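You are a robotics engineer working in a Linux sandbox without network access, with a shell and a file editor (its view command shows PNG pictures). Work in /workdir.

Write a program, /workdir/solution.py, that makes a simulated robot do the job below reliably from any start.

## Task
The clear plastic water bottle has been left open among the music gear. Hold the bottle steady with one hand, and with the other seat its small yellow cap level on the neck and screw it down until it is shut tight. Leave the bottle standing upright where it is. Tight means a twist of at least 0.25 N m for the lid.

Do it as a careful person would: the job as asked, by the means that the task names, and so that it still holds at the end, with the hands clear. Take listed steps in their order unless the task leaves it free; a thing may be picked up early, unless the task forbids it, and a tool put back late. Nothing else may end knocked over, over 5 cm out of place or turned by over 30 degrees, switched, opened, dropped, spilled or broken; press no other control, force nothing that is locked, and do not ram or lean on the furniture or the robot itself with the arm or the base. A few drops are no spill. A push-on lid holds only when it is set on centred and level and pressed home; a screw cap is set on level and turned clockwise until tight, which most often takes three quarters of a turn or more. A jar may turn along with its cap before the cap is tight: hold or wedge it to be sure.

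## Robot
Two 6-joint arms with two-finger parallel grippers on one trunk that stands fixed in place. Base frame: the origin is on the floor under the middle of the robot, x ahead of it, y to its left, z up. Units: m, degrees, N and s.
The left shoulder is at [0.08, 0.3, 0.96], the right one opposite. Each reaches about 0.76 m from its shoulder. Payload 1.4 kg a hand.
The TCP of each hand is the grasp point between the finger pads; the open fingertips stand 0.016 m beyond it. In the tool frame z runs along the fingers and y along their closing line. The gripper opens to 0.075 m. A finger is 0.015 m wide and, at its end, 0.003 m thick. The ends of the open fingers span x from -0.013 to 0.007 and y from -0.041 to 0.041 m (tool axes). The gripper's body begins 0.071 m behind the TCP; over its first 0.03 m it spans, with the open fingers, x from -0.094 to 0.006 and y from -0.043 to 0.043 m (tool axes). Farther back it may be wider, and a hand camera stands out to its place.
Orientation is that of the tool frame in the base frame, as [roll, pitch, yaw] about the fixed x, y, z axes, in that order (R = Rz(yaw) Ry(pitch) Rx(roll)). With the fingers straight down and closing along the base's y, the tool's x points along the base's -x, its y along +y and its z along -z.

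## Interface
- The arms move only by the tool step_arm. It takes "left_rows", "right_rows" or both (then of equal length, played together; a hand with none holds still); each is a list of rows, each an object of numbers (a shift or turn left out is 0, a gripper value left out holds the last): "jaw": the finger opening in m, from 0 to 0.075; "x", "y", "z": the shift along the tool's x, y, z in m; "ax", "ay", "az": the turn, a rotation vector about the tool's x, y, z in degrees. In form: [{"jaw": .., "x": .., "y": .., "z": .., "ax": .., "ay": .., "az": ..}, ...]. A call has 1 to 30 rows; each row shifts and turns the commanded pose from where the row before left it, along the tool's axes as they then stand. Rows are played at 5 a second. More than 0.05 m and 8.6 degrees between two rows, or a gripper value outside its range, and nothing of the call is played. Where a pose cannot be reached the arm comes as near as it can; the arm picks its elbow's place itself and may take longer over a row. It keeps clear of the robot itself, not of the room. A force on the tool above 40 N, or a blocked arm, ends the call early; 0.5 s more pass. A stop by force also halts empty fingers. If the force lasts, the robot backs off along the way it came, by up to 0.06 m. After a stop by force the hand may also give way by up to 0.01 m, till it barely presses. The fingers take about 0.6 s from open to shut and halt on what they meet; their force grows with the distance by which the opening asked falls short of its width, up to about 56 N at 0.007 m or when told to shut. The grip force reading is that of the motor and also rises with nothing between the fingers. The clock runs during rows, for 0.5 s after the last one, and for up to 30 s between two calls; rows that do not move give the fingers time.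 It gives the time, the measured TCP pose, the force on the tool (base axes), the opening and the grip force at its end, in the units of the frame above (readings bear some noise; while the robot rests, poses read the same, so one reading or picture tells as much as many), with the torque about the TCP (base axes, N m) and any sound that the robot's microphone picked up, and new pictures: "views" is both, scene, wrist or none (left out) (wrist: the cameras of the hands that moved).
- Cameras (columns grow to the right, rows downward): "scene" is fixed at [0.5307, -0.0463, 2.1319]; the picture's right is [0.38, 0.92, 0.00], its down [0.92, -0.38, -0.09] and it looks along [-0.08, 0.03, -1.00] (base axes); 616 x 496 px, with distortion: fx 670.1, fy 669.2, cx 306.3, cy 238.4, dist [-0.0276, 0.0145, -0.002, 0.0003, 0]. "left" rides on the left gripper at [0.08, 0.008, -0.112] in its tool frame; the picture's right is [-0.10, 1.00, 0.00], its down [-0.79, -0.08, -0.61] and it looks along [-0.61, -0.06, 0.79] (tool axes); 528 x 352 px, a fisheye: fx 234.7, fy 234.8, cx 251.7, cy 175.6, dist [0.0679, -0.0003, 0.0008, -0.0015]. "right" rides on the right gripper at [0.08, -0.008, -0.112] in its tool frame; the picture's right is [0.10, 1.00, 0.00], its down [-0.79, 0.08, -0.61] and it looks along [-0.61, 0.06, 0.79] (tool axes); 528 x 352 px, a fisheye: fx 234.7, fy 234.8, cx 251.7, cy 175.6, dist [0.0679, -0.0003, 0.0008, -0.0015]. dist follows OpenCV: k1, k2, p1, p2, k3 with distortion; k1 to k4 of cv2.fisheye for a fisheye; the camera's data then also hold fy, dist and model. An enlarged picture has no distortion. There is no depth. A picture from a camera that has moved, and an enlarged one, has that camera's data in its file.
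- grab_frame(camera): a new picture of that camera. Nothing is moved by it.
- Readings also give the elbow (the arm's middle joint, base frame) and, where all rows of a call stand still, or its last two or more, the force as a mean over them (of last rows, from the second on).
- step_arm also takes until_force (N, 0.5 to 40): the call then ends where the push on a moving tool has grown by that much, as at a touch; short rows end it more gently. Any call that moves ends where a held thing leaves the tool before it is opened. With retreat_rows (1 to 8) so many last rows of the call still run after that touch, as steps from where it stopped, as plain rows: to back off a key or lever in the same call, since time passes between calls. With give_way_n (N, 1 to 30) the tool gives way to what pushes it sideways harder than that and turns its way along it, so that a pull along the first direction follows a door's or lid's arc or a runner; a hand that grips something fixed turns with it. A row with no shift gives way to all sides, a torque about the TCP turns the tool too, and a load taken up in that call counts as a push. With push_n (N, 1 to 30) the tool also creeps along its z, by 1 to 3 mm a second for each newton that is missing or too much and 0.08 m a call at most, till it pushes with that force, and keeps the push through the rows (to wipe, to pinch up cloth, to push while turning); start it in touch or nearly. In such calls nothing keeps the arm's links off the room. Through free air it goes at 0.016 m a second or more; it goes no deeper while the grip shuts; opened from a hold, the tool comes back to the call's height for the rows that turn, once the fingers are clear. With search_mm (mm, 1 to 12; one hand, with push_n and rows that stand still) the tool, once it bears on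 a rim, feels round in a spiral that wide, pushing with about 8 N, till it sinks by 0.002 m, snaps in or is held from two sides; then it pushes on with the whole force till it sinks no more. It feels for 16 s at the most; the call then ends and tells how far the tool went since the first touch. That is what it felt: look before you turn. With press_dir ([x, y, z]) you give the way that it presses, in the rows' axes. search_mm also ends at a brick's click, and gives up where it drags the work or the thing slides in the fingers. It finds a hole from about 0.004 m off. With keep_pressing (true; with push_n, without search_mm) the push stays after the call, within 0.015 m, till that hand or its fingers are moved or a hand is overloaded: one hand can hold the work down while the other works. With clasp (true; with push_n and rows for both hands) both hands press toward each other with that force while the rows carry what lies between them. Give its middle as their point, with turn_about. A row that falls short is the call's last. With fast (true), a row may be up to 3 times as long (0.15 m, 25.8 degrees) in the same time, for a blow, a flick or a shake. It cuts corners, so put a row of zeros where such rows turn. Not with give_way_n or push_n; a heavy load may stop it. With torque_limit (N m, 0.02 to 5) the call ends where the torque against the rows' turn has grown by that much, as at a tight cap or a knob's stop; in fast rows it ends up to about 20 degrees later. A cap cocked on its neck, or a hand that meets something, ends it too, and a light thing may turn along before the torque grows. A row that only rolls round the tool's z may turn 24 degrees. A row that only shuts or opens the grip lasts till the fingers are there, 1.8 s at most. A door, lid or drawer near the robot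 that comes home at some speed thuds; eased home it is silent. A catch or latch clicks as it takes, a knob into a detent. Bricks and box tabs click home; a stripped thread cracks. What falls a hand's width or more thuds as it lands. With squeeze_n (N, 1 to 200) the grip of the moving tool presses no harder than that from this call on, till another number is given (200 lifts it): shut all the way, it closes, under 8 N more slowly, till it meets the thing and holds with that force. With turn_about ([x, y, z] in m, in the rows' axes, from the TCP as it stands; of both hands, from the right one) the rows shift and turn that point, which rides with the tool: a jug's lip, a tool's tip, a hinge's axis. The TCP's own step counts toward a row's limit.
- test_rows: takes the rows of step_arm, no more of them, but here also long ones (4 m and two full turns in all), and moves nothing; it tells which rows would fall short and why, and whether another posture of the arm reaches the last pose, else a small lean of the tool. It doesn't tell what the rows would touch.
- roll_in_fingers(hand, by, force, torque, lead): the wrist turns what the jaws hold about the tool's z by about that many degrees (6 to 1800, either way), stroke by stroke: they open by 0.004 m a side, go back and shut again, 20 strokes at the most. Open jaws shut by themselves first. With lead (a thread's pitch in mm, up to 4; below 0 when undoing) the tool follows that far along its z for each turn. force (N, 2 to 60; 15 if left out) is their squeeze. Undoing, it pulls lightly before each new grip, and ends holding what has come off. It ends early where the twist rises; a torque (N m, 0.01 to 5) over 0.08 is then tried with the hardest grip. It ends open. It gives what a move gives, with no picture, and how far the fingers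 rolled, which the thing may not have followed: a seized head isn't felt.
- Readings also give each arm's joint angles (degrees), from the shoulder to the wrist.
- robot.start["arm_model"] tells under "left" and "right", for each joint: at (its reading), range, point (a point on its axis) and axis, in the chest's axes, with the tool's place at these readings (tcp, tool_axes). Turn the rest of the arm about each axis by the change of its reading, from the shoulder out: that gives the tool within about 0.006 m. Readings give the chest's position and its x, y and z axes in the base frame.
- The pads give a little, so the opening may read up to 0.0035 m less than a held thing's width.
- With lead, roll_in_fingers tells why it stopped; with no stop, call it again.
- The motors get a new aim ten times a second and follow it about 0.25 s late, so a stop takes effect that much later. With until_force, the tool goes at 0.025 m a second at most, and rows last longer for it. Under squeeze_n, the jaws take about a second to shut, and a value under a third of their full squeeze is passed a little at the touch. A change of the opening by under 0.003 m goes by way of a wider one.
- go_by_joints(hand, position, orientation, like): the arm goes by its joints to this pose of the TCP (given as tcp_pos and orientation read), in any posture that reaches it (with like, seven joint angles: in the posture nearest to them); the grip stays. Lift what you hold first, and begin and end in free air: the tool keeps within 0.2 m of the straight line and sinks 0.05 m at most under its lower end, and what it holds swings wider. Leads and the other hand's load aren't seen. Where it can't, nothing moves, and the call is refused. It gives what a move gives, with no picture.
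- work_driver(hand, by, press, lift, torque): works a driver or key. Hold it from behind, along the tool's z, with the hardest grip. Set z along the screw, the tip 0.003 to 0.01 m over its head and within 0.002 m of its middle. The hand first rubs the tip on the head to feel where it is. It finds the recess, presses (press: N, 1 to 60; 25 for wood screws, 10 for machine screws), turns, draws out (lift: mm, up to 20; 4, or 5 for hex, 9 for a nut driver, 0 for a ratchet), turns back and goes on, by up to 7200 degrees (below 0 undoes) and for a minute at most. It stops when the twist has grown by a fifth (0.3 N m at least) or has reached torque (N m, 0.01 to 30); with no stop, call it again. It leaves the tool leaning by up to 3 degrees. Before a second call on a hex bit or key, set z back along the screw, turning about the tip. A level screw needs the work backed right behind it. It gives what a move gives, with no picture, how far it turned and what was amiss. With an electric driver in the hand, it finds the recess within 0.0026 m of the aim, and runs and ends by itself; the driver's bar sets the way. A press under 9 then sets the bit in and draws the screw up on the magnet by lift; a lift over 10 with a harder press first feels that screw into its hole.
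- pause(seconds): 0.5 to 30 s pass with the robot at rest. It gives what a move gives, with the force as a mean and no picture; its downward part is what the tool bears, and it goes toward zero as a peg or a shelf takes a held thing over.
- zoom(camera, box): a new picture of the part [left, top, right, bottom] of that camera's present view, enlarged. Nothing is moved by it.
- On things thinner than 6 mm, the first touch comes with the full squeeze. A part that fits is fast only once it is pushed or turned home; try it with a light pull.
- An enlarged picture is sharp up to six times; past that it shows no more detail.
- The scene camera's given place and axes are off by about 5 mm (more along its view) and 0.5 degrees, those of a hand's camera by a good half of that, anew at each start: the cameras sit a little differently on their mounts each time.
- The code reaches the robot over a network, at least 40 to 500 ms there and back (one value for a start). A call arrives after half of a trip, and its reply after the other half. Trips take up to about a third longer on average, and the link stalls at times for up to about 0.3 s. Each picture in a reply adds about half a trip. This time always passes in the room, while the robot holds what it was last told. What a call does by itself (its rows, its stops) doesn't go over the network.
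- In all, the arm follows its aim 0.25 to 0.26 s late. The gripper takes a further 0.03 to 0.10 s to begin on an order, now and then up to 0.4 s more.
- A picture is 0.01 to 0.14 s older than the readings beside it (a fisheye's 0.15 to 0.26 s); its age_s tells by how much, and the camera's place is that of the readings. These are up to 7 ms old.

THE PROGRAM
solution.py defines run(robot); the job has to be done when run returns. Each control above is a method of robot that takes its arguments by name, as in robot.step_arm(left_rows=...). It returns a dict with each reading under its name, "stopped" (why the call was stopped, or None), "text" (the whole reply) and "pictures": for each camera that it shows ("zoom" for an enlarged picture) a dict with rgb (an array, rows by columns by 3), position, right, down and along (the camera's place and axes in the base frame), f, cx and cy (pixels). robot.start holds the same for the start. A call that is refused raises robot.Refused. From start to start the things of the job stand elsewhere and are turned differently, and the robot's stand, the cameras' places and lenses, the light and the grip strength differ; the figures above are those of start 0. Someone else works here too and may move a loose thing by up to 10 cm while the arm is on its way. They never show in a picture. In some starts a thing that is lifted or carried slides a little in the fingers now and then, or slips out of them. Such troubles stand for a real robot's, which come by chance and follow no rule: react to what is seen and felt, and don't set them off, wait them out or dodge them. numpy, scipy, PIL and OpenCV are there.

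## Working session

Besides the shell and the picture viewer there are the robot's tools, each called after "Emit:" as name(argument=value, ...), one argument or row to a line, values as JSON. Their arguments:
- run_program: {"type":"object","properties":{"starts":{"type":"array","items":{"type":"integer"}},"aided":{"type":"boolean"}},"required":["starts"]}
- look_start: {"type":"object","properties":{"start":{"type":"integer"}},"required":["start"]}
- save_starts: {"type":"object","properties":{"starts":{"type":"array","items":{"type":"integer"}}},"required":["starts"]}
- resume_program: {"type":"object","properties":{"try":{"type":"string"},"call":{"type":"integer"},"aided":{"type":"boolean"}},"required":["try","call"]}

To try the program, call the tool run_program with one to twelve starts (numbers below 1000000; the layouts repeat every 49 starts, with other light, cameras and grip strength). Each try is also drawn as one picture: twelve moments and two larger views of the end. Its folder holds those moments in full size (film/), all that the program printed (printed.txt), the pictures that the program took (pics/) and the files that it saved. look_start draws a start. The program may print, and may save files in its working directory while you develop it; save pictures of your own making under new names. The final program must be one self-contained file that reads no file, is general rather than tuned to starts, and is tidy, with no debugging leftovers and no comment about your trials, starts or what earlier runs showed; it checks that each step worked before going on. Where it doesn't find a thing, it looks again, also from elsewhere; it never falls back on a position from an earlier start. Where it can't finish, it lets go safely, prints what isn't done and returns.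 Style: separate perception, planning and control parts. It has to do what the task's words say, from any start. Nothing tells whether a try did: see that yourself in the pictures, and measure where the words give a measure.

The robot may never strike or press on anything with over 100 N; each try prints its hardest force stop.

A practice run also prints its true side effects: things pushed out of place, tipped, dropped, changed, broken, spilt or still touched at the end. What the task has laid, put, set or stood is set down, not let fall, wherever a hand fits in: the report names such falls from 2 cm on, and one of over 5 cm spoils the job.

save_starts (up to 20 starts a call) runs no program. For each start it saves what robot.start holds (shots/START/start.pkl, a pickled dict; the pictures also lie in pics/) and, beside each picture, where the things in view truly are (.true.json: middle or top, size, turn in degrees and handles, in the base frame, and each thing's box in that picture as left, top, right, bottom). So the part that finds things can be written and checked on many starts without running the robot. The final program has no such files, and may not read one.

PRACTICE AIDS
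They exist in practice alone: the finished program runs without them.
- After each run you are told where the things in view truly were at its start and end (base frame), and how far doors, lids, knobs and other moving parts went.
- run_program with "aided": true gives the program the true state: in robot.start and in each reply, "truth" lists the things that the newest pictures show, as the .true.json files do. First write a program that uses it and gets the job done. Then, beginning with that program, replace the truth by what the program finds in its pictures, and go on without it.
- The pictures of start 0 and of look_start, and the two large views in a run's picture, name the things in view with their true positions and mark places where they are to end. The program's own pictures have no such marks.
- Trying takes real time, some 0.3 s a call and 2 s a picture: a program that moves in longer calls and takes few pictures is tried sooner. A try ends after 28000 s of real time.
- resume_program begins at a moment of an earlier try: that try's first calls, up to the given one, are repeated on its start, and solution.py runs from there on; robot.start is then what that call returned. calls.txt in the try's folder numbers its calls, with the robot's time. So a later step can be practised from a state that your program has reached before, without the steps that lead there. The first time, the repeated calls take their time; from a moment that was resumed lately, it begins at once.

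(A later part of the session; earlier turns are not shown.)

```bash
cd /workdir && ls . src dev && wc -l src/*.py && cat dev/build.sh && cat src/a_head.py src/b_percep.py
```

```text
.:
__pycache__
dev
pics
runs
shots
solution.py
src
start0

dev:
build.sh
dbg.py
e1.py
e10.py
e11.py
e12.py
e2.py
e3.py
e4.py
e5.py
e6.py
e7.py
e8.py
e9.py
feat.py
fingers.py
kin.py
last.sh
lay.py
lib0.py
m1.png
m2.png
mont.py
reach.py
rect.py
show.py
stop.py
sum.sh
summ.py
t.png
t_desk.py
t_fit.py
t_leads.py
t_leads2.py
t_plan.py
t_search.py
tile.py

src:
a_head.py
b_percep.py
c_kin.py
d_plan.py
e_ctrl.py
f_job.py
  110 src/a_head.py
  321 src/b_percep.py
   47 src/c_kin.py
  218 src/d_plan.py
  165 src/e_ctrl.py
  387 src/f_job.py
 1248 total
#!/bin/bash
# build.sh [extra.py]: debug build;  build.sh final: clean build
cd /workdir
if [ "$1" = final ]; then cat src/[a-f]*.py | grep -v '#D$' > solution.py
else cat src/[a-f]*.py dev/dbg.py ${1:+dev/$1} > solution.py; fi
python3 -m py_compile solution.py && wc -l solution.py
"""Screw the yellow cap onto the water bottle: one hand holds the bottle, the other caps it."""
from dataclasses import dataclass, replace
from functools import cached_property, partial

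import cv2
import numpy as np
from scipy import ndimage
from scipy.spatial.transform import Rotation

UP = np.array([0.0, 0.0, 1.0])
HANDS = ("left", "right")

# Sizes in m. Heights on the bottle count from its foot, those on the cap from its open rim.
TABLE_Z = 0.75
BOTTLE_RADIUS = 0.032
LABEL_RADIUS, LABEL_LOW, LABEL_HIGH = 0.0316, 0.0654, 0.114
RING_RADIUS, RING_LOW, RING_HIGH = 0.0155, 0.198, 0.2023
LIP_HEIGHT, RIM_SEATED, RIM_TIGHT = 0.213, 0.2066, 0.2035
CAP_RADIUS, CAP_HEIGHT = 0.016, 0.013
CAP_PROFILE = ((0.0156, 0.0), (0.0159, 0.0006), (0.0156, 0.0105), (0.0150, 0.0122), (0.0138, 0.0130))
SEARCH_X, SEARCH_Y = (0.25, 0.85), (-0.35, 0.35)
# A finger's outline from its back round the tip to its pad: tool x, y beyond the pad's face, and z.
FINGER_CORNERS = np.array([[6.8, 17.6, -37.7], [6.2, 7.5, -12.3], [6.0, 2.65, 15.8], [4.9, 0.2, 15.6],
                           [-5.0, 0.0, 15.2], [-17.6, 0.0, 1.0], [-48.0, 2.1, -32.7]]) / 1000


# ---------------------------------------------------------------- geometry

def unit(v):
    return v / np.linalg.norm(v, axis=-1, keepdims=True)


def turn(rotvec):
    return Rotation.from_rotvec(rotvec).as_matrix()


def rotvec_of(matrix):
    return Rotation.from_matrix(matrix).as_rotvec()


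def turn_between(a, b):
    """The shortest turn that takes direction a to direction b."""
    axis = np.cross(a, b)
    size = np.linalg.norm(axis)
    return np.eye(3) if size < 1e-9 else turn(axis / size * np.arctan2(size, a @ b))


def angle_between(a, b):
    return np.degrees(np.arctan2(np.linalg.norm(np.cross(a, b)), a @ b))


def heading(azimuth):
    return np.array([np.cos(np.radians(azimuth)), np.sin(np.radians(azimuth)), 0.0])


def azimuth_of(v):
    return np.degrees(np.arctan2(v[1], v[0]))


def tool_axes(azimuth, lean):
    """Tool axes with a level closing line and the fingers leaning from the plumb line toward the azimuth."""
    ahead, s, c = heading(azimuth), np.sin(np.radians(lean)), np.cos(np.radians(lean))
    return np.column_stack([-c * ahead - s * UP, heading(azimuth + 90), s * ahead - c * UP])


@dataclass
class Pose:
    """A place and a set of axes."""
    p: np.ndarray
    R: np.ndarray

    def __matmul__(self, other):
        return Pose(self.point(other.p), self.R @ other.R)

    def point(self, local):
        return self.p + np.asarray(local) @ self.R.T

    def inverse(self):
        return Pose(-self.R.T @ self.p, self.R.T)

    def moved(self, shift):
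        return Pose(self.p + shift, self.R)

    def spun(self, about, degrees):
        """This pose turned round the axis of another."""
        return about @ Pose(np.zeros(3), turn(np.radians(degrees) * UP)) @ about.inverse() @ self

    def toward(self, other, share):
        return Pose(self.p + share * (other.p - self.p), turn(share * rotvec_of(other.R @ self.R.T)) @ self.R)

    def gap_to(self, other):
        """Distance in m and angle in degrees."""
        return np.linalg.norm(other.p - self.p), np.degrees(np.linalg.norm(rotvec_of(other.R @ self.R.T)))

    @property
    def axis(self):
        return self.R[:, 2]


def line(start, end, stride, swing):
    """Poses from one to the other, at most stride (m) and swing (degrees) apart, without the first."""
    distance, angle = start.gap_to(end)
    count = max(1, int(np.ceil(max(distance / stride, angle / swing))))
    return [start.toward(end, (i + 1) / count) for i in range(count)]


def upright(place, axis=UP):
    """The pose of a round thing with this foot and axis."""
    return Pose(np.array(place, float), turn_between(UP, axis))


# ---------------------------------------------------------------- perception: pictures

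class View:
    """A picture with its camera."""

    def __init__(self, picture, offset=0.0):
        self.rgb = picture["rgb"].astype(np.float32)
        self.eye = np.array(picture["position"], float) + offset
        self.axes = np.array([picture["right"], picture["down"], picture["along"]], float)
        self.focal = np.array([picture["f"], picture.get("fy", picture["f"])])
        self.middle = np.array([picture["cx"], picture["cy"]])
        self.dist = picture.get("dist")
        self.fisheye = picture.get("model") == "fisheye"
        self.size = np.array(self.rgb.shape[1::-1])

    def project(self, points):
        x, y, z = np.moveaxis((np.asarray(points) - self.eye) @ self.axes.T, -1, 0)
        if self.fisheye:
            r = np.maximum(np.hypot(x, y), 1e-9)
            t = np.minimum(np.arctan2(r, z), 1.5)
            gain = t * np.polyval([*self.dist[::-1], 1.0], t * t) / r
            x, y = x * gain, y * gain
        else:
            x, y = x / np.maximum(z, 1e-3), y / np.maximum(z, 1e-3)
            if self.dist is not None:
                k1, k2, p1, p2, k3 = self.dist
                r2 = np.minimum(x * x + y * y, 3.0)
                gain = np.polyval([k3, k2, k1, 1.0], r2)
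                x, y = (x * gain + 2 * p1 * x * y + p2 * (r2 + 2 * x * x),
                        y * gain + 2 * p2 * x * y + p1 * (r2 + 2 * y * y))
        return np.stack([x, y], -1) * self.focal + self.middle

    def shows(self, pixels, border=2):
        return np.all((pixels >= border) & (pixels <= self.size - 1 - border), axis=-1)

    def scale(self, point):
        """Pixels per metre across the line of sight at this point."""
        across = unit(np.cross(point - self.eye, self.axes[1]))
        return np.linalg.norm(self.project(point + 1e-3 * across) - self.project(point)) / 1e-3

    @cached_property
    def smooth(self):
        return cv2.GaussianBlur(self.rgb, (0, 0), 1.0 if self.dist is None else 0.6)

    @cached_property
    def hues(self):
        """How yellow, how green and how bright each pixel is, on a logarithmic scale."""
        red, green, blue = np.moveaxis(np.log(self.smooth + 4.0), -1, 0)
        bright = np.log(self.smooth.mean(axis=2) + 6.0)
        return np.dstack([1.5 * green - blue - 0.5 * red, green - red, bright])


def sample(image, pixels):
    """Values of an image between its pixels; the pixels come as rows by columns by 2."""
    pixels = np.asarray(pixels, np.float32)
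    return cv2.remap(image, pixels[..., 0], pixels[..., 1], cv2.INTER_LINEAR, borderMode=cv2.BORDER_REPLICATE)


# ---------------------------------------------------------------- perception: outlines of the things

# How much an edge is told by the end of yellow, of green, of brightness, and by a step in brightness either way.
YELLOW, GREEN, DARK = (3.3, 0.0, 0.0, 0.0), (0.0, 6.0, 0.0, 0.0), (0.0, 0.0, -2.0, 0.0)
SHADE, YELLOW_OR_SHADE = (0.0, 0.0, 0.0, 2.0), (1.2, 0.0, 0.0, 2.0)


@dataclass
class Edge:
    """Points of an outline in its thing's frame, with their outward normals in the picture."""
    points: np.ndarray
    normals: np.ndarray
    colour: tuple
    width: float


def arc(view, pose, radius, height, half_angle, count):
    """Points on a circle round the thing's axis, centred on the side that faces the camera."""
    eye = pose.inverse().point(view.eye)
    angles = np.arctan2(eye[1], eye[0]) + np.radians(np.linspace(-half_angle, half_angle, count))
    return np.column_stack([radius * np.cos(angles), radius * np.sin(angles), np.full(count, height)])


def edge_along(view, pose, points, outward, colour, width):
    pixels = view.project(pose.point(points))
    normals = unit(np.gradient(pixels, axis=0)[:, ::-1] * [1, -1])
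    side = np.sum(normals * (view.project(pose.point(points + 1e-3 * outward)) - pixels))
    return Edge(points, normals * np.sign(side), colour, width)


def silhouette(view, pose, profile, count, colour, width):
    """The outline of a convex thing that is given by the radii and heights of its profile."""
    points = np.vstack([arc(view, pose, r, h, 178, 90) for r, h in profile])
    pixels = view.project(pose.point(points))
    hull = cv2.convexHull(pixels.astype(np.float32), returnPoints=False)[:, 0]
    hull = np.append(hull, hull[0])
    run = np.append(0, np.cumsum(np.linalg.norm(np.diff(pixels[hull], axis=0), axis=1)))
    stations = (np.arange(count) + 0.5) * run[-1] / count

    def at(values, where):
        return np.column_stack([np.interp(where % run[-1], run, column) for column in values[hull].T])

    step = 0.004 * run[-1]
    normals = unit(at(pixels, stations + step) - at(pixels, stations - step))[:, ::-1] * [1, -1]
    side = np.sum(normals * (at(pixels, stations) - pixels.mean(axis=0)))
    return Edge(at(points, stations), normals * np.sign(side), colour, width)


def cap_outline(view, pose):
    return [silhouette(view, pose, CAP_PROFILE, 120, YELLOW, 0.003)]


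def held_cap_outline(view, pose):
    """Between the fingers, the cap's top and flanks mirror their surroundings and lose their colour."""
    return [silhouette(view, pose, CAP_PROFILE, 140, YELLOW_OR_SHADE, 0.0012)]


def ring_outline(view, pose):
    """The yellow ring below the bottle's thread, seen from above or from the side."""
    whole = silhouette(view, pose, ((RING_RADIUS, RING_LOW), (RING_RADIUS, RING_HIGH - 0.0003)), 130, YELLOW, 0.0015)
    sight = unit(pose.inverse().point(view.eye) - RING_HIGH * UP)
    if sight[2] > 0.8:
        return [whole]
    facing = whole.points[:, :2] @ unit(sight[:2]) / RING_RADIUS
    clear = (facing > -0.35) & ((whole.points[:, 2] < RING_HIGH - 0.0005) | (facing < 0.1))
    top = arc(view, pose, RING_RADIUS - 0.0006 * (sight[2] > 0), RING_HIGH, 60, 24)
    return [Edge(whole.points[clear], whole.normals[clear], YELLOW, 0.0015),
            edge_along(view, pose, top, UP, YELLOW, 0.0015)]


def label_outline(view, pose):
    """The label's green borders and its flanks."""
    edges = [edge_along(view, pose, arc(view, pose, LABEL_RADIUS, height, 72, 36), outward, GREEN, 0.0014)
             for height, outward in ((LABEL_HIGH, UP), (LABEL_LOW, -UP))]
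    reach = np.linalg.norm(pose.inverse().point(view.eye)[:2])
    for flank in arc(view, pose, LABEL_RADIUS, 0.0, np.degrees(np.arccos(min(LABEL_RADIUS / reach, 1.0))), 2):
        points = flank + np.outer(np.linspace(LABEL_LOW + 0.001, LABEL_HIGH - 0.001, 24), UP)
        edges.append(edge_along(view, pose, points, unit(flank), SHADE, 0.0014))
    return edges


def bottle_outline(view, pose):
    """The label and the ring, seen from below the ring."""
    top = arc(view, pose, RING_RADIUS, RING_HIGH, 80, 36)
    return [*label_outline(view, pose), edge_along(view, pose, top, UP, YELLOW, 0.0015)]


def finger_outline(view, pose, gap):
    """The two dark fingers as the hand's own camera sees them."""
    edges = []
    for side in (1, -1):
        corners = (FINGER_CORNERS + [0.0, gap / 2, 0.0]) * [1, side, 1]
        for a, b, count in zip(corners, corners[1:], (15, 18, 3, 6, 9, 12)):
            points = np.linspace(a, b, count + 2)[1:-1]
            outward = unit(points.mean(axis=0) - corners[1:6].mean(axis=0))
            edges.append(edge_along(view, pose, points, outward, DARK, 0.0012))
    return edges


# ---------------------------------------------------------------- perception: fitting an outline

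# The share of an outline that must lie on clear edges for a fit to count, and for it to need no second opinion.
FAIR_SUPPORT, SURE_SUPPORT = 0.45, 0.7


@dataclass
class Fit:
    pose: Pose
    support: float
    foot: np.ndarray = None


def contrast(view, edge, pixels, normals, step):
    """How clearly the edge's colour ends at each pixel, as a share of a clear edge."""
    drop = sample(view.hues, pixels - step * normals) - sample(view.hues, pixels + step * normals)
    return drop @ np.array(edge.colour[:3], np.float32) + edge.colour[3] * np.abs(drop[..., 2])


def slide(view, outline, pose, pivot, reach):
    """Try the outline at places across the line of sight; return the best score and its pose."""
    centre = pose.point(pivot)
    sight = unit(centre - view.eye)
    across = unit(np.cross(sight, view.axes[1]))
    edges = outline(view, pose)
    pitch = 0.7 * min(edge.width for edge in edges)
    steps = np.arange(-reach, reach + pitch, pitch)
    shifts = np.stack(np.meshgrid(steps, steps), -1).reshape(-1, 2) @ np.array([across, np.cross(sight, across)])
    scores = 0.0
    for edge in edges:
        pixels = view.project(pose.point(edge.points[::3]) + shifts[:, None])
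        clear = contrast(view, edge, pixels, edge.normals[::3], 0.6 * edge.width * view.scale(centre))
        scores = scores + (np.tanh(clear) * view.shows(pixels)).sum(axis=1)
    return scores.max(), pose.moved(shifts[scores.argmax()])


def find_edges(view, edge, pixels, reach, fine):
    """Where the edge lies along each normal, in pixels, and how clear it is."""
    steps = np.arange(-reach, reach + 0.25, 0.5)
    line = pixels[:, None] + steps[None, :, None] * edge.normals[:, None]
    normals = edge.normals[:, None]
    clear = contrast(view, edge, line, normals, 2.0 if view.dist is None else 1.0)
    response = np.maximum(clear, 0)
    if fine:
        change = np.linalg.norm(sample(view.smooth, line - normals) - sample(view.smooth, line + normals), axis=-1)
        response = change * np.minimum(response, 0.3)
    response = ndimage.gaussian_filter1d(response, 1.0, axis=1)
    peak = np.clip((response * np.exp(-0.4 * (steps / reach) ** 2)).argmax(axis=1), 1, len(steps) - 2)
    rows = np.arange(len(peak))
    low, mid, high = (response[rows, peak + k] for k in (-1, 0, 1))
    offset = steps[peak] + 0.5 * np.clip((high - low) / np.maximum(2 * (2 * mid - low - high), 1e-9), -1, 1)
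    return offset, np.clip(clear[rows, peak] * 2.0, 0, 1) * view.shows(pixels, 4)


def nudged(pose, pivot, step):
    """The pose shifted by step[:3] and tilted about its pivot by step[3:]."""
    R = pose.R @ turn([step[3], step[4], 0.0])
    return Pose(pose.point(pivot) + step[:3] - R @ pivot, R)


def refine(view, outline, pose, pivot, spread, tilt, prior=None):
    """Pull the outline onto the picture's edges, holding it near the prior by spread (m) and tilt (degrees)."""
    prior = pose if prior is None else prior
    stiffness = 1.0 / np.append(np.broadcast_to(spread, 3), np.radians(np.broadcast_to(tilt, 2)))
    scale = view.scale(pose.point(pivot))
    least = 3.0 if view.dist is None else 2.0
    for stage, reach in enumerate((0.002, 0.0015, 0.001, 0.0006, 0.0004, 0.0003, 0.0003)):
        reach = max(reach * scale, least)
        edges = outline(view, pose)
        points = np.vstack([edge.points for edge in edges])
        normals = np.vstack([edge.normals for edge in edges])
        pixels = view.project(pose.point(points))
        found = [find_edges(view, edge, view.project(pose.point(edge.points)), reach, stage > 3) for edge in edges]
        offsets, clear = (np.concatenate(part) for part in zip(*found))
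        slopes = np.column_stack([np.sum((view.project(nudged(pose, pivot, 1e-4 * d).point(points)) - pixels) * normals, 1)
                                  for d in np.eye(5)]) / 1e-4
        back = np.append(prior.point(pivot) - pose.point(pivot), (pose.R.T @ np.cross(pose.axis, prior.axis))[:2])
        step = np.zeros(5)
        for width in np.geomspace(reach, max(reach / 4, 0.7), 5):
            weights = clear / (1 + ((offsets - slopes @ step) / width) ** 2) ** 2 / (2 * width) ** 2
            step = np.linalg.solve(slopes.T @ (weights[:, None] * slopes) + np.diag(stiffness ** 2),
                                   slopes.T @ (weights * offsets) + stiffness ** 2 * back)
        pose = nudged(pose, pivot, step)
    return Fit(pose, float(np.mean(clear * (np.abs(offsets - slopes @ step) < max(0.00025 * scale, 1.2)))))


def fit_outline(view, outline, prior, height, reach, depth, tilt):
    """Find a thing within reach (m) across the view, depth (m) along it and tilt (degrees) of its prior pose."""
    pivot = height * UP
    sight = unit(prior.point(pivot) - view.eye)
    stride = 0.04 * np.linalg.norm(prior.point(pivot) - view.eye)
    depths = np.linspace(-depth, depth, 2 * int(np.ceil(depth / stride)) + 1)
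    tilts = [(0, 0), *(0.6 * np.radians(tilt) * heading(a)[:2] for a in range(30, 390, 60) if np.max(tilt) >= 2)]
    trials = [slide(view, outline, nudged(prior, pivot, np.append(d * sight, t)), pivot, reach)
              for d in depths for t in tilts]
    trials.sort(key=lambda trial: -trial[0])
    fits = [refine(view, outline, pose, pivot, max(reach, depth), tilt, prior) for _, pose in trials[:6]]
    return max(fits, key=lambda fit: fit.support)


def found(view, outline, prior, height, reach, tilt):
    """The pose of a thing near the camera if the picture shows it clearly enough, else None."""
    fit = fit_outline(view, outline, prior, height, reach, 0.75 * reach, tilt)
    say('fit', outline.__name__, fit.support, fit.pose.p, fit.pose.p - prior.p, np.radians(fit.pose.axis[:2] * 3.283))  #D
    return upright(fit.pose.p, fit.pose.axis) if fit.support >= FAIR_SUPPORT else None


# ---------------------------------------------------------------- perception: searching a wide picture

@dataclass(frozen=True)
class Mark:
    """A part of a thing to know it by: its outline, the height of its middle over the desk, and a bound on its width."""
    outline: object
    height: float
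    width: float


CAP, RING, LABEL = Mark(cap_outline, 0.0065, 0.05), Mark(ring_outline, 0.2, 0.018), Mark(label_outline, 0.09, 0.09)


def yellow_spots(view, mark, count):
    """Places at the mark's height where the view shows something like it, clearest first."""
    pitch = 0.0015
    x, y = np.meshgrid(np.arange(*SEARCH_X, pitch), np.arange(*SEARCH_Y, pitch), indexing="ij")
    places = np.stack([x, y, np.full_like(x, TABLE_Z + mark.height)], -1)
    pixels = view.project(places)
    seen = view.shows(pixels)
    if not seen.any():
        return places[seen]
    yellow = sample(view.hues, pixels)[..., 0] * seen
    disc = cv2.getStructuringElement(cv2.MORPH_ELLIPSE, (int(mark.width / pitch) | 1,) * 2)
    ground = np.maximum(cv2.morphologyEx(yellow, cv2.MORPH_OPEN, disc), np.percentile(yellow[seen], 80))
    score = ndimage.gaussian_filter(np.clip(yellow - ground - 0.1, 0, 0.7), 0.012 / pitch)
    peaks = (score == ndimage.maximum_filter(score, 21)) & (score > 0.003)
    return places[peaks][np.argsort(-score[peaks])[:count]]


def at_height(view, point, z, across, along):
    """Move a seen point to its known height, by the shares that errors across and along the sight may have in it."""
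    sight = unit(point - view.eye)
    way = across ** 2 * UP + (along ** 2 - across ** 2) * sight[2] * sight
    return point + way * (z - point[2]) / way[2]


def bare_desk(view, cap, foot):
    """A test whether the view shows bare desk along a way, judged by the desk's colour round the cap."""
    def discs(places, radii):
        return np.vstack([places + r * heading(azimuth) for r in radii for azimuth in range(0, 360, 30)])

    def colours(points):
        heights = np.linspace(0.0, LIP_HEIGHT, 9)[:, None, None]
        sights = points + (view.eye - points) * heights / (view.eye[2] - TABLE_Z)
        in_sight = np.linalg.norm((sights - foot)[..., :2], axis=-1).min(axis=0) > BOTTLE_RADIUS + 0.012
        pixels = view.project(points[in_sight & (np.linalg.norm(points - cap, axis=1) > 2 * CAP_RADIUS)])
        return sample(view.hues, pixels[None])[0] if len(pixels) > 20 and view.shows(pixels).mean() > 0.7 else None

    def is_clear(way):
        seen = colours(np.vstack([discs(way, (0.012,)), discs(way[-1:], (0.024, 0.036))]))
        return desk is not None and seen is not None and np.any(np.abs(seen - desk) > [0.13, 0.12, 0.8], axis=1).mean() < 0.05

    around = colours(discs(cap[None], (0.04, 0.055, 0.07)))
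    desk = None if around is None else np.median(around, axis=0)
    return is_clear
```

```bash
cd /workdir && cat src/c_kin.py src/d_plan.py
```

```text
# ---------------------------------------------------------------- planning: the arm's model

BASES = {"left": np.array([0.06, 0.3, 0.96]), "right": np.array([0.06, -0.3, 0.96])}
SHOULDER_OUT, UPPER_ARM, FOREARM, WRIST_LINK = 0.02, 0.264, 0.2523, 0.0739
WRIST_TO_TCP = np.array([0.044, 0.0, 0.1663])
# The joints, in degrees: swing, shoulder, elbow bend, wrist pitch, wrist yaw, roll.
JOINT_LOW = np.array([-140.0, -85.0, 0.0, -70.0, -85.0, -115.0])
JOINT_HIGH = np.array([140.0, 115.0, 158.0, 99.0, 85.0, 115.0])


def arm_chain(hand, joints):
    """The places of the elbow and of the wrist's pitch joint, and the tool's pose."""
    swing, shoulder, elbow, pitch, yaw, roll = np.radians(joints)
    out = heading(joints[0])
    angles = np.cumsum([shoulder, elbow, pitch])
    links = np.array([UPPER_ARM, FOREARM, WRIST_LINK])[:, None] * (np.outer(np.sin(angles), out) + np.outer(np.cos(angles), UP))
    places = BASES[hand] + SHOULDER_OUT * out + np.cumsum(links, axis=0)
    R = turn(swing * UP) @ Rotation.from_euler("YXZ", [angles[2], yaw, roll]).as_matrix()
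    return places[0], places[1], Pose(places[2] + R @ WRIST_TO_TCP, R)


def joints_for(hand, pose):
    """The joint angles for a tool pose, or None if it lies beyond the arm's length."""
    wrist = pose.p - pose.R @ WRIST_TO_TCP - BASES[hand]
    swing = np.arctan2(wrist[1], wrist[0])
    c, s = np.cos(swing), np.sin(swing)
    R = np.array([[c, s, 0], [-s, c, 0], [0, 0, 1]]) @ pose.R
    slope = np.arctan2(R[0, 2], R[2, 2]) % (2 * np.pi)
    out = np.hypot(*wrist[:2]) - SHOULDER_OUT - WRIST_LINK * np.sin(slope)
    up = wrist[2] - WRIST_LINK * np.cos(slope)
    cosine = (out ** 2 + up ** 2 - UPPER_ARM ** 2 - FOREARM ** 2) / (2 * UPPER_ARM * FOREARM)
    if abs(cosine) > 1:
        return None
    elbow = np.arccos(cosine)
    shoulder = np.arctan2(out, up) - np.arctan2(FOREARM * np.sin(elbow), UPPER_ARM + FOREARM * cosine)
    return np.degrees([swing, shoulder, elbow, slope - shoulder - elbow, -np.arcsin(R[1, 2]), np.arctan2(R[1, 0], R[1, 1])])


def slack(hand, pose):
    """How far, in m, a tool pose lies inside what the arm can do; below 0 it lies outside."""
    joints = joints_for(hand, pose)
    if joints is None:
        return -0.05
    to_stretch = (UPPER_ARM + FOREARM) * (1 - np.cos(np.radians(joints[2]) / 2))
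    to_stops = np.delete(np.append(joints - JOINT_LOW, JOINT_HIGH - joints), 2).min()
    return float(min(to_stretch - 0.003, 0.003 * to_stops))


# ---------------------------------------------------------------- planning: poses and room

TIP = np.array([0.0065, 0.0, 0.016])
TIP_OVER_RIM = 0.0028
PINCH_OPENING, LOOSE_OPENING, WIDE_OPENING = 0.044, 0.055, 0.075
HOLD_LEAN, HOLD_HEIGHT, HOLD_RUN_UP = 80.0, 0.1, 0.06
LOOK_LIFT, SLIDE_LIFT = 0.032, 0.01
TRAVEL_Z = TABLE_Z + LIP_HEIGHT + 0.07
AMPLE, ENOUGH, SCANT = 0.03, 0.012, -0.012
HANDS_APART, LONGEST_STROKE = 52.0, 70.0
# Posts for the left hand, as x, y, inward azimuth and lean; the right hand's are their mirror images.
LOOKOUTS = ((0.36, 0.25, 45, 40), (0.47, 0.28, 65, 45), (0.32, 0.14, 20, 28), (0.5, 0.2, 20, 32))


def other(hand):
    return HANDS[1 - HANDS.index(hand)]


def side_of(hand):
    return 1 if hand == "left" else -1


def natural_azimuth(hand, place):
    return azimuth_of(place - BASES[hand])


def lookout_pose(hand, post):
    """Poses high over the desk and out of the other arm's way; the first is also the hand's place of rest."""
    x, y, azimuth, lean = LOOKOUTS[post]
    return Pose(np.array([x, side_of(hand) * y, TRAVEL_Z + 0.04]), tool_axes(-side_of(hand) * azimuth, lean))


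def within_reach(hand, pose):
    """The pose, drawn toward the shoulder as far as is needed."""
    inward = -heading(natural_azimuth(hand, pose.p))
    poses = [pose.moved(back * inward) for back in np.arange(0.0, 0.15, 0.01)]
    return next((pose for pose in poses if slack(hand, pose) >= ENOUGH), pose)


def waiting_pose(hand, foot, lean):
    """Beside the bottle and over it, out of the way of the hand that comes to hold it."""
    azimuth = natural_azimuth(hand, foot)
    place = foot + 0.09 * heading(azimuth + 90 * side_of(hand))
    return within_reach(hand, Pose(np.append(place[:2], TRAVEL_Z), tool_axes(azimuth, lean)))


@dataclass
class Pinch:
    """A way to pinch the cap by its flanks. A bank tips the hand sideways; a short pinch ends before the cap's axis."""
    hand: str
    azimuth: float
    lean: float
    bank: float = 0.0
    short: float = -0.001

    def pose(self, cap, lift=0.0):
        ahead = heading(self.azimuth)
        R = cap.R @ turn(np.radians(self.bank) * ahead) @ tool_axes(self.azimuth, self.lean)
        height = lift + TIP_OVER_RIM + 0.00022 * abs(self.bank)
        return Pose(cap.point(height * UP - self.short * ahead) - R @ TIP, R)


def between_pads(cap, tool):
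    """The cap's pose as the pads allow it: free to tip about their closing line, which becomes its y axis, and no more."""
    y = tool.R[:, 1]
    z = unit(cap.axis - (cap.axis @ y) * y)
    return Pose(cap.point(CAP.height * UP) - CAP.height * z, np.column_stack([np.cross(y, z), y, z]))


def hold_pose(bottle, azimuth, back=0.0, lift=0.0):
    """The tool's pose for holding the bottle by its label, or behind and above that."""
    return bottle @ Pose((HOLD_HEIGHT + lift) * UP + (0.002 - back) * heading(azimuth), tool_axes(azimuth, HOLD_LEAN))


def hand_balls():
    """Balls that cover a hand that is open for the cap: rows of x, y, z and radius in the tool frame."""
    side = PINCH_OPENING / 2
    half = [(0.0, side, 0.012, 0.004), (0.0, side, -0.012, 0.008), (-0.02, side, -0.012, 0.008)]
    half += [(x, side + 0.008, -0.038, 0.010) for x in (-0.003, -0.02, -0.04)]
    half += [(x, side + 0.018, -0.062, 0.012) for x in (-0.006, -0.025, -0.044, -0.06)]
    half += [(x, 0.03, -0.086, 0.015) for x in (-0.008, -0.03, -0.055, -0.08)]
    middle = [(-0.044, 0.0, -0.12, 0.035), (-0.044, 0.0, -0.166, 0.04), (-0.1, 0.0, -0.166, 0.035),
              (0.03, 0.0, -0.12, 0.022), (0.082, 0.0, -0.115, 0.028)]
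    return np.array(half + middle + [(x, -y, z, r) for x, y, z, r in half])


HAND_BALLS = hand_balls()


def bottle_room(hand, pose, foot):
    """The least distance between the bottle and a pinching hand with its forearm."""
    balls = np.column_stack([pose.point(HAND_BALLS[:, :3]), HAND_BALLS[:, 3]])
    joints = joints_for(hand, pose)
    if joints is not None:
        elbow, wrist, _ = arm_chain(hand, joints)
        balls = np.vstack([balls, np.column_stack([np.linspace(elbow, wrist, 9), np.full(9, 0.038)])])
    out, up = np.hypot(*(balls[:, :2] - foot[:2]).T), balls[:, 2] - foot[2]
    gaps = [np.hypot(np.maximum(out - radius, 0), np.maximum(up - height, 0))
            for radius, height in ((BOTTLE_RADIUS, 0.15), (0.026, 0.175), (0.018, LIP_HEIGHT))]
    return float(np.min(np.min(gaps, axis=0) - balls[:, 3]))


def margin(hand, pose, foot):
    """The lesser of the arm's slack and of its room beside the bottle."""
    reach = slack(hand, pose)
    return reach if reach < SCANT else min(reach, bottle_room(hand, pose, foot))


# ---------------------------------------------------------------- planning: choices

def best_of(choices, worth):
    """The worth of the best choice, and that choice."""
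    return max(((worth(choice), choice) for choice in choices), key=lambda pair: pair[0], default=(-1.0, None))


def best_pinch(pinches, cap, foot):
    def worth(pinch):
        sideways = abs(pinch.azimuth - natural_azimuth(pinch.hand, cap.p))
        liking = 0.00002 * sideways + 0.0001 * abs(pinch.lean - 50) + 0.0002 * abs(pinch.bank)
        return min(margin(pinch.hand, pinch.pose(cap), foot), AMPLE) - liking

    return best_of(pinches, worth)


def azimuths(hand, place, step):
    return natural_azimuth(hand, place) + np.arange(-60, 61, step)


def plan_hold(hand, foot):
    """The azimuth from which this hand takes the bottle, well to its own side."""
    natural, bottle = natural_azimuth(hand, foot), upright(foot)

    def worth(azimuth):
        poses = [hold_pose(bottle, azimuth, back) for back in (0.0, HOLD_RUN_UP)]
        return min(*(slack(hand, pose) for pose in poses), AMPLE) - 0.0001 * abs(side_of(hand) * (natural - azimuth) - 20)

    return best_of(natural - side_of(hand) * np.arange(0, 51, 5), worth)


def stroke_range(hand, neck, lean, hold_azimuth, least):
    """The first and the last azimuth of a clockwise stroke round a cap on the neck, or None."""
    free = [azimuth for azimuth in azimuths(hand, neck.p, 2.5)
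            if side_of(hand) * (hold_azimuth - azimuth) >= HANDS_APART
            and slack(hand, Pinch(hand, azimuth, lean).pose(neck, LIP_HEIGHT)) >= least]
    free.sort(key=lambda azimuth: abs(azimuth - natural_azimuth(hand, neck.p)))
    free = free[:int(LONGEST_STROKE / 2.5) + 1]
    return (max(free), min(free)) if free else None


def plan_stroke(hand, neck, hold_azimuth, leans):
    """The pinch with which the longest stroke begins, and that stroke's angle."""
    for least in (0.008, 0.003, -0.002):
        ranges = {lean: stroke_range(hand, neck, lean, hold_azimuth, least) for lean in leans}
        angle, lean = best_of([lean for lean in leans if ranges[lean]], lambda lean: ranges[lean][0] - ranges[lean][1])
        if angle >= 30:
            break
    return (Pinch(hand, ranges[lean][0], lean), angle) if angle > 0 else (None, 0.0)


def capping_margin(hand, lean, foot):
    """How well this hand can put a cap on the bottle while the other one holds it."""
    over_neck = Pinch(hand, natural_azimuth(hand, foot), lean).pose(upright(foot), LIP_HEIGHT + 0.012)
    return min(slack(hand, over_neck), plan_hold(other(hand), foot)[0] + ENOUGH)


def able_hands(foot):
    """The hands and leans that can cap the bottle: those that do so easily, or else the best one."""
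    ways = {(hand, lean): capping_margin(hand, lean, foot) for hand in HANDS for lean in (45.0, 50.0, 54.0)}
    best = max(ways.values())
    return [way for way, worth in ways.items() if worth >= max(min(best, ENOUGH + 0.003), -0.003)]


def plan_pick(cap, foot, able, step=5):
    """The best level pinch by a hand that can go on to cap the bottle."""
    return best_pinch([Pinch(hand, azimuth, lean) for hand, lean in able for azimuth in azimuths(hand, cap.p, step)], cap, foot)


def plan_shift(cap, foot, able, is_clear):
    """Where the cap is hard to get at: any pinch that holds it, and a clear spot where a good pinch is easy."""
    worth, pinch = best_pinch([Pinch(hand, azimuth, 54.5, bank, 0.004) for hand in HANDS for bank in (-12, 0, 12)
                               for azimuth in azimuths(hand, cap.p, 2.5)], cap, foot)
    if worth < SCANT:
        return None, None

    def gain(spot):
        way = np.linspace(cap.p, spot, 9)[1:]
        if not is_clear(way):
            return -1.0
        margins = [margin(pinch.hand, pinch.pose(upright(place), SLIDE_LIFT), foot) for place in way]
        if min(margins) < min(worth - 0.002, ENOUGH) or margins[-1] < min(worth + 0.004, ENOUGH):
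            return -1.0
        return min(plan_pick(upright(spot), foot, able, 10)[0], 0.024) - 0.03 * np.linalg.norm(spot - cap.p)

    spots = [cap.p + far * heading(azimuth) for far in (0.035, 0.06, 0.085, 0.11, 0.135) for azimuth in range(0, 360, 15)]
    worth_there, spot = best_of(spots, gain)
    return (pinch, spot) if worth_there > -1.0 else (None, None)


def plan_approach(pinch, cap, foot):
    """A pose at travelling height and one just over the cap; the line between them keeps off the bottle."""
    ahead, aside = heading(pinch.azimuth), heading(pinch.azimuth + 90)

    def nearby(pose, backs, sides):
        return [pose.moved(side * aside - back * ahead) for back in backs for side in sides]

    def worth(pose, origin, way):
        reach = min(slack(pinch.hand, pose), 0.02) + 0.02
        room = min(bottle_room(pinch.hand, step, foot) for step in way)
        return min(reach, room, 0.04) - 0.05 * np.hypot(*(pose.p - origin.p)[:2])

    over = pinch.pose(cap, LOOK_LIFT + 0.008)
    _, low = best_of(nearby(over, (0.0, 0.012, 0.025), np.linspace(-0.03, 0.03, 7)), lambda pose: worth(pose, over, [pose]))
    above = low.moved((TRAVEL_Z - low.p[2]) * UP)
    _, high = best_of(nearby(above, (0.0, 0.03, 0.06, 0.09, 0.12), np.linspace(-0.06, 0.06, 5)),
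                      lambda pose: worth(pose, above, line(low, pose, 0.04, 90)))
    return high, low
```

```bash
cd /workdir && cat src/e_ctrl.py
```

```text
# ---------------------------------------------------------------- control: one arm

# How far, in degrees, each joint trails its command through friction, and how far it hangs from it by its load.
JOINT_PLAY = np.array([0.145, 0.6, 0.255, 0.13, 0.13, 0.17])
JOINT_SAG = np.zeros(6)


class Trouble(Exception):
    """A step did not work."""


class Arm:
    """One arm: its readings, the pose that it was last told, its moves, and the way by which it came in."""

    def __init__(self, robot, hand):
        self.robot, self.hand = robot, hand
        self.read(robot.start)
        self.aim = self.pose
        self.way_in = []

    def read(self, reply):
        R = Rotation.from_euler("xyz", reply[self.hand + "_orientation"], degrees=True).as_matrix()
        self.pose = Pose(np.array(reply[self.hand + "_tcp_pos"], float), R)
        self.gap = reply[self.hand + "_finger_gap"]
        self.torque = np.array(reply[self.hand + "_torque"], float)
        self.reply = reply  #D

    def play(self, poses, jaw=None, **options):
        """Play one row for each pose."""
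        for first in range(0, len(poses), 30):
            rows, last = [], self.aim
            for pose in poses[first:first + 30]:
                step = last.inverse() @ pose
                values = [*step.p, *np.degrees(rotvec_of(step.R))]
                rows.append(dict(zip(("x", "y", "z", "ax", "ay", "az"), map(float, values))))
                last = pose
            if jaw is not None:
                rows[0]["jaw"] = float(jaw)
            try:
                reply = self.robot.step_arm(**{self.hand + "_rows": rows}, **options)
            except self.robot.Refused as refusal:
                raise Trouble(f"a move was refused: {refusal}") from refusal
            self.read(reply)
            self.aim = self.pose if reply["stopped"] else last
            if reply["stopped"]:
                raise Trouble(reply["stopped"])

    def trace(self, path, jaw=None, press=0.0):
        """Lead the reading along a path: each joint is told to run ahead by the play that its friction gives it."""
        before, told = joints_for(self.hand, self.pose), joints_for(self.hand, self.aim)
        lead = np.zeros(6) if before is None or told is None else np.clip(told - before - JOINT_SAG, -JOINT_PLAY, JOINT_PLAY)
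        aims = [self.aim]
        for pose in path:
            joints = joints_for(self.hand, pose)
            if joints is not None and before is not None:
                lead = np.clip(lead + 3.0 * (joints - before), -JOINT_PLAY, JOINT_PLAY)
                pose = arm_chain(self.hand, joints + lead + JOINT_SAG)[2]
            aims += line(aims[-1], pose.moved(-press * UP), 0.045, 8.0)
            before = joints
        was = self.pose  #D
        self.play(aims[1:] + aims[-1:], jaw)
        leads(self, was, path, press)  #D

    def move(self, target, stride=0.03, jaw=None, press=0.0):
        self.trace(line(self.pose, target, stride, 7.0), jaw, press)

    def enter(self, target, stride=0.03, jaw=None):
        """Move, and note where from."""
        self.way_in.append(self.pose)
        self.move(target, stride, jaw)

    def leave(self):
        """Go back by the noted poses."""
        while self.way_in:
            self.move(self.way_in[-1], 0.012 if self.pose.gap_to(self.way_in[-1])[0] < 0.07 else 0.025)
            self.way_in.pop()

    def grip(self, jaw, squeeze=None):
        self.play([self.aim], jaw, **({} if squeeze is None else {"squeeze_n": squeeze}))

    def settle(self, target, across, height):
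        """Creep until the reading lies on the target, within these distances and a degree."""
        wanted = joints_for(self.hand, target)
        for _ in range(8):
            miss = target.p - self.pose.p
            if np.hypot(*miss[:2]) < across and abs(miss[2]) < height and self.pose.gap_to(target)[1] < 1.0:
                return
            now, told = joints_for(self.hand, self.pose), joints_for(self.hand, self.aim)
            if wanted is None or now is None or told is None:
                return
            error = wanted - now
            way = np.sign(error)
            play = np.maximum(0.8 * JOINT_PLAY - way * (told - now), 0) * (np.abs(error) > 0.25 * JOINT_PLAY)
            aim = arm_chain(self.hand, now + np.clip(told - now + 0.7 * error + way * play, -2.5 * JOINT_PLAY, 2.5 * JOINT_PLAY))[2]
            self.play(line(self.aim, aim, 0.01, 5.0) + [aim])


# ---------------------------------------------------------------- control: the cameras

class Camera:
    """The fixed camera, or the one that rides on an arm."""

    def __init__(self, robot, name, arm=None):
        self.robot, self.name, self.arm = robot, name, arm
        self.first_view = View(robot.start["pictures"][name])
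        self.first_pose = arm.pose if arm else None
        self.mount_error, self.mount_support = np.zeros(3), 0.0

    def offset(self):
        return -self.arm.pose.R @ self.mount_error if self.arm else 0.0

    def wide(self):
        return View(self.robot.grab_frame(camera=self.name)["pictures"][self.name], self.offset())

    def close_up(self, point, radius):
        """An enlarged picture of a ball round the point, or None if that is out of view."""
        view = self.first_view
        if self.arm:
            point = self.first_pose.point(self.arm.pose.inverse().point(point) + self.mount_error)
        pixel = view.project(point)
        if (point - view.eye) @ view.axes[2] < 0.03 or not view.shows(pixel, 0):
            return None
        half = np.clip(radius * view.scale(point), view.size[0] / 12, view.size[1] / 2 - 1)
        pixel = np.clip(pixel, half, view.size - 1 - half)
        box = [int(round(value)) for value in (*(pixel - half), *(pixel + half))]
        return View(self.robot.zoom(camera=self.name, box=box)["pictures"]["zoom"], self.offset())

    def calibrate(self):
        """Learn from the fingers how far the camera sits off its stated place."""
        tool = self.arm.pose
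        fit = fit_outline(self.close_up(tool.p, 0.055), partial(finger_outline, gap=self.arm.gap), tool, 0.0, 0.012, 0.01, 0.3)
        if fit.support > self.mount_support:
            self.mount_error, self.mount_support = self.mount_error + tool.inverse().point(fit.pose.p), fit.support

    def measure(self, outline, prior, height, radius, reach, tilt):
        """The pose of a thing near the hand, or None."""
        view = self.close_up(prior.point(height * UP), radius + reach)
        return None if view is None else found(view, outline, prior, height, reach, tilt)

    def sight(self, mark, prior, reach=0.012):
        """From afar: the fit of the cap or the bottle if it stands at about this pose, else None."""
        if mark is RING and self.arm:
            mark, reach = LABEL, reach + 0.015
        middle = prior.point(mark.height * UP)
        view = self.close_up(middle, max(0.05, mark.width / 2 + reach))
        if view is None:
            return None
        depth, errors = (0.12 * np.linalg.norm(middle - view.eye), (0.05, 0.025)) if self.arm else (0.04, (0.009, 0.03))
        fit = fit_outline(view, mark.outline, prior, mark.height, reach, depth, 4.0)
        fit.foot = at_height(view, fit.pose.point(mark.height * UP), TABLE_Z + mark.height, *errors) - mark.height * UP
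        say('sight', self.name, mark.outline.__name__, fit.support, prior.p, fit.pose.p, fit.foot)  #D
        return fit if fit.support >= FAIR_SUPPORT else None

    def search(self, mark, not_at=None):
        """From afar: the best fit of the cap or the bottle anywhere on the desk but in line with a given point."""
        view = None if self.arm else self.close_up(np.array([np.mean(SEARCH_X), 0.0, TABLE_Z + 0.15]), 0.25)
        view, fits = view or self.wide(), []
        for spot in yellow_spots(view, mark, 5):
            if not_at is None or np.linalg.norm(np.cross(unit(spot - view.eye), not_at - view.eye)) > 0.012:
                fits += filter(None, [self.sight(mark, upright(spot - mark.height * UP))])
                if fits and fits[-1].support > SURE_SUPPORT:
                    break
        return max(fits, key=lambda fit: fit.support, default=None)
```

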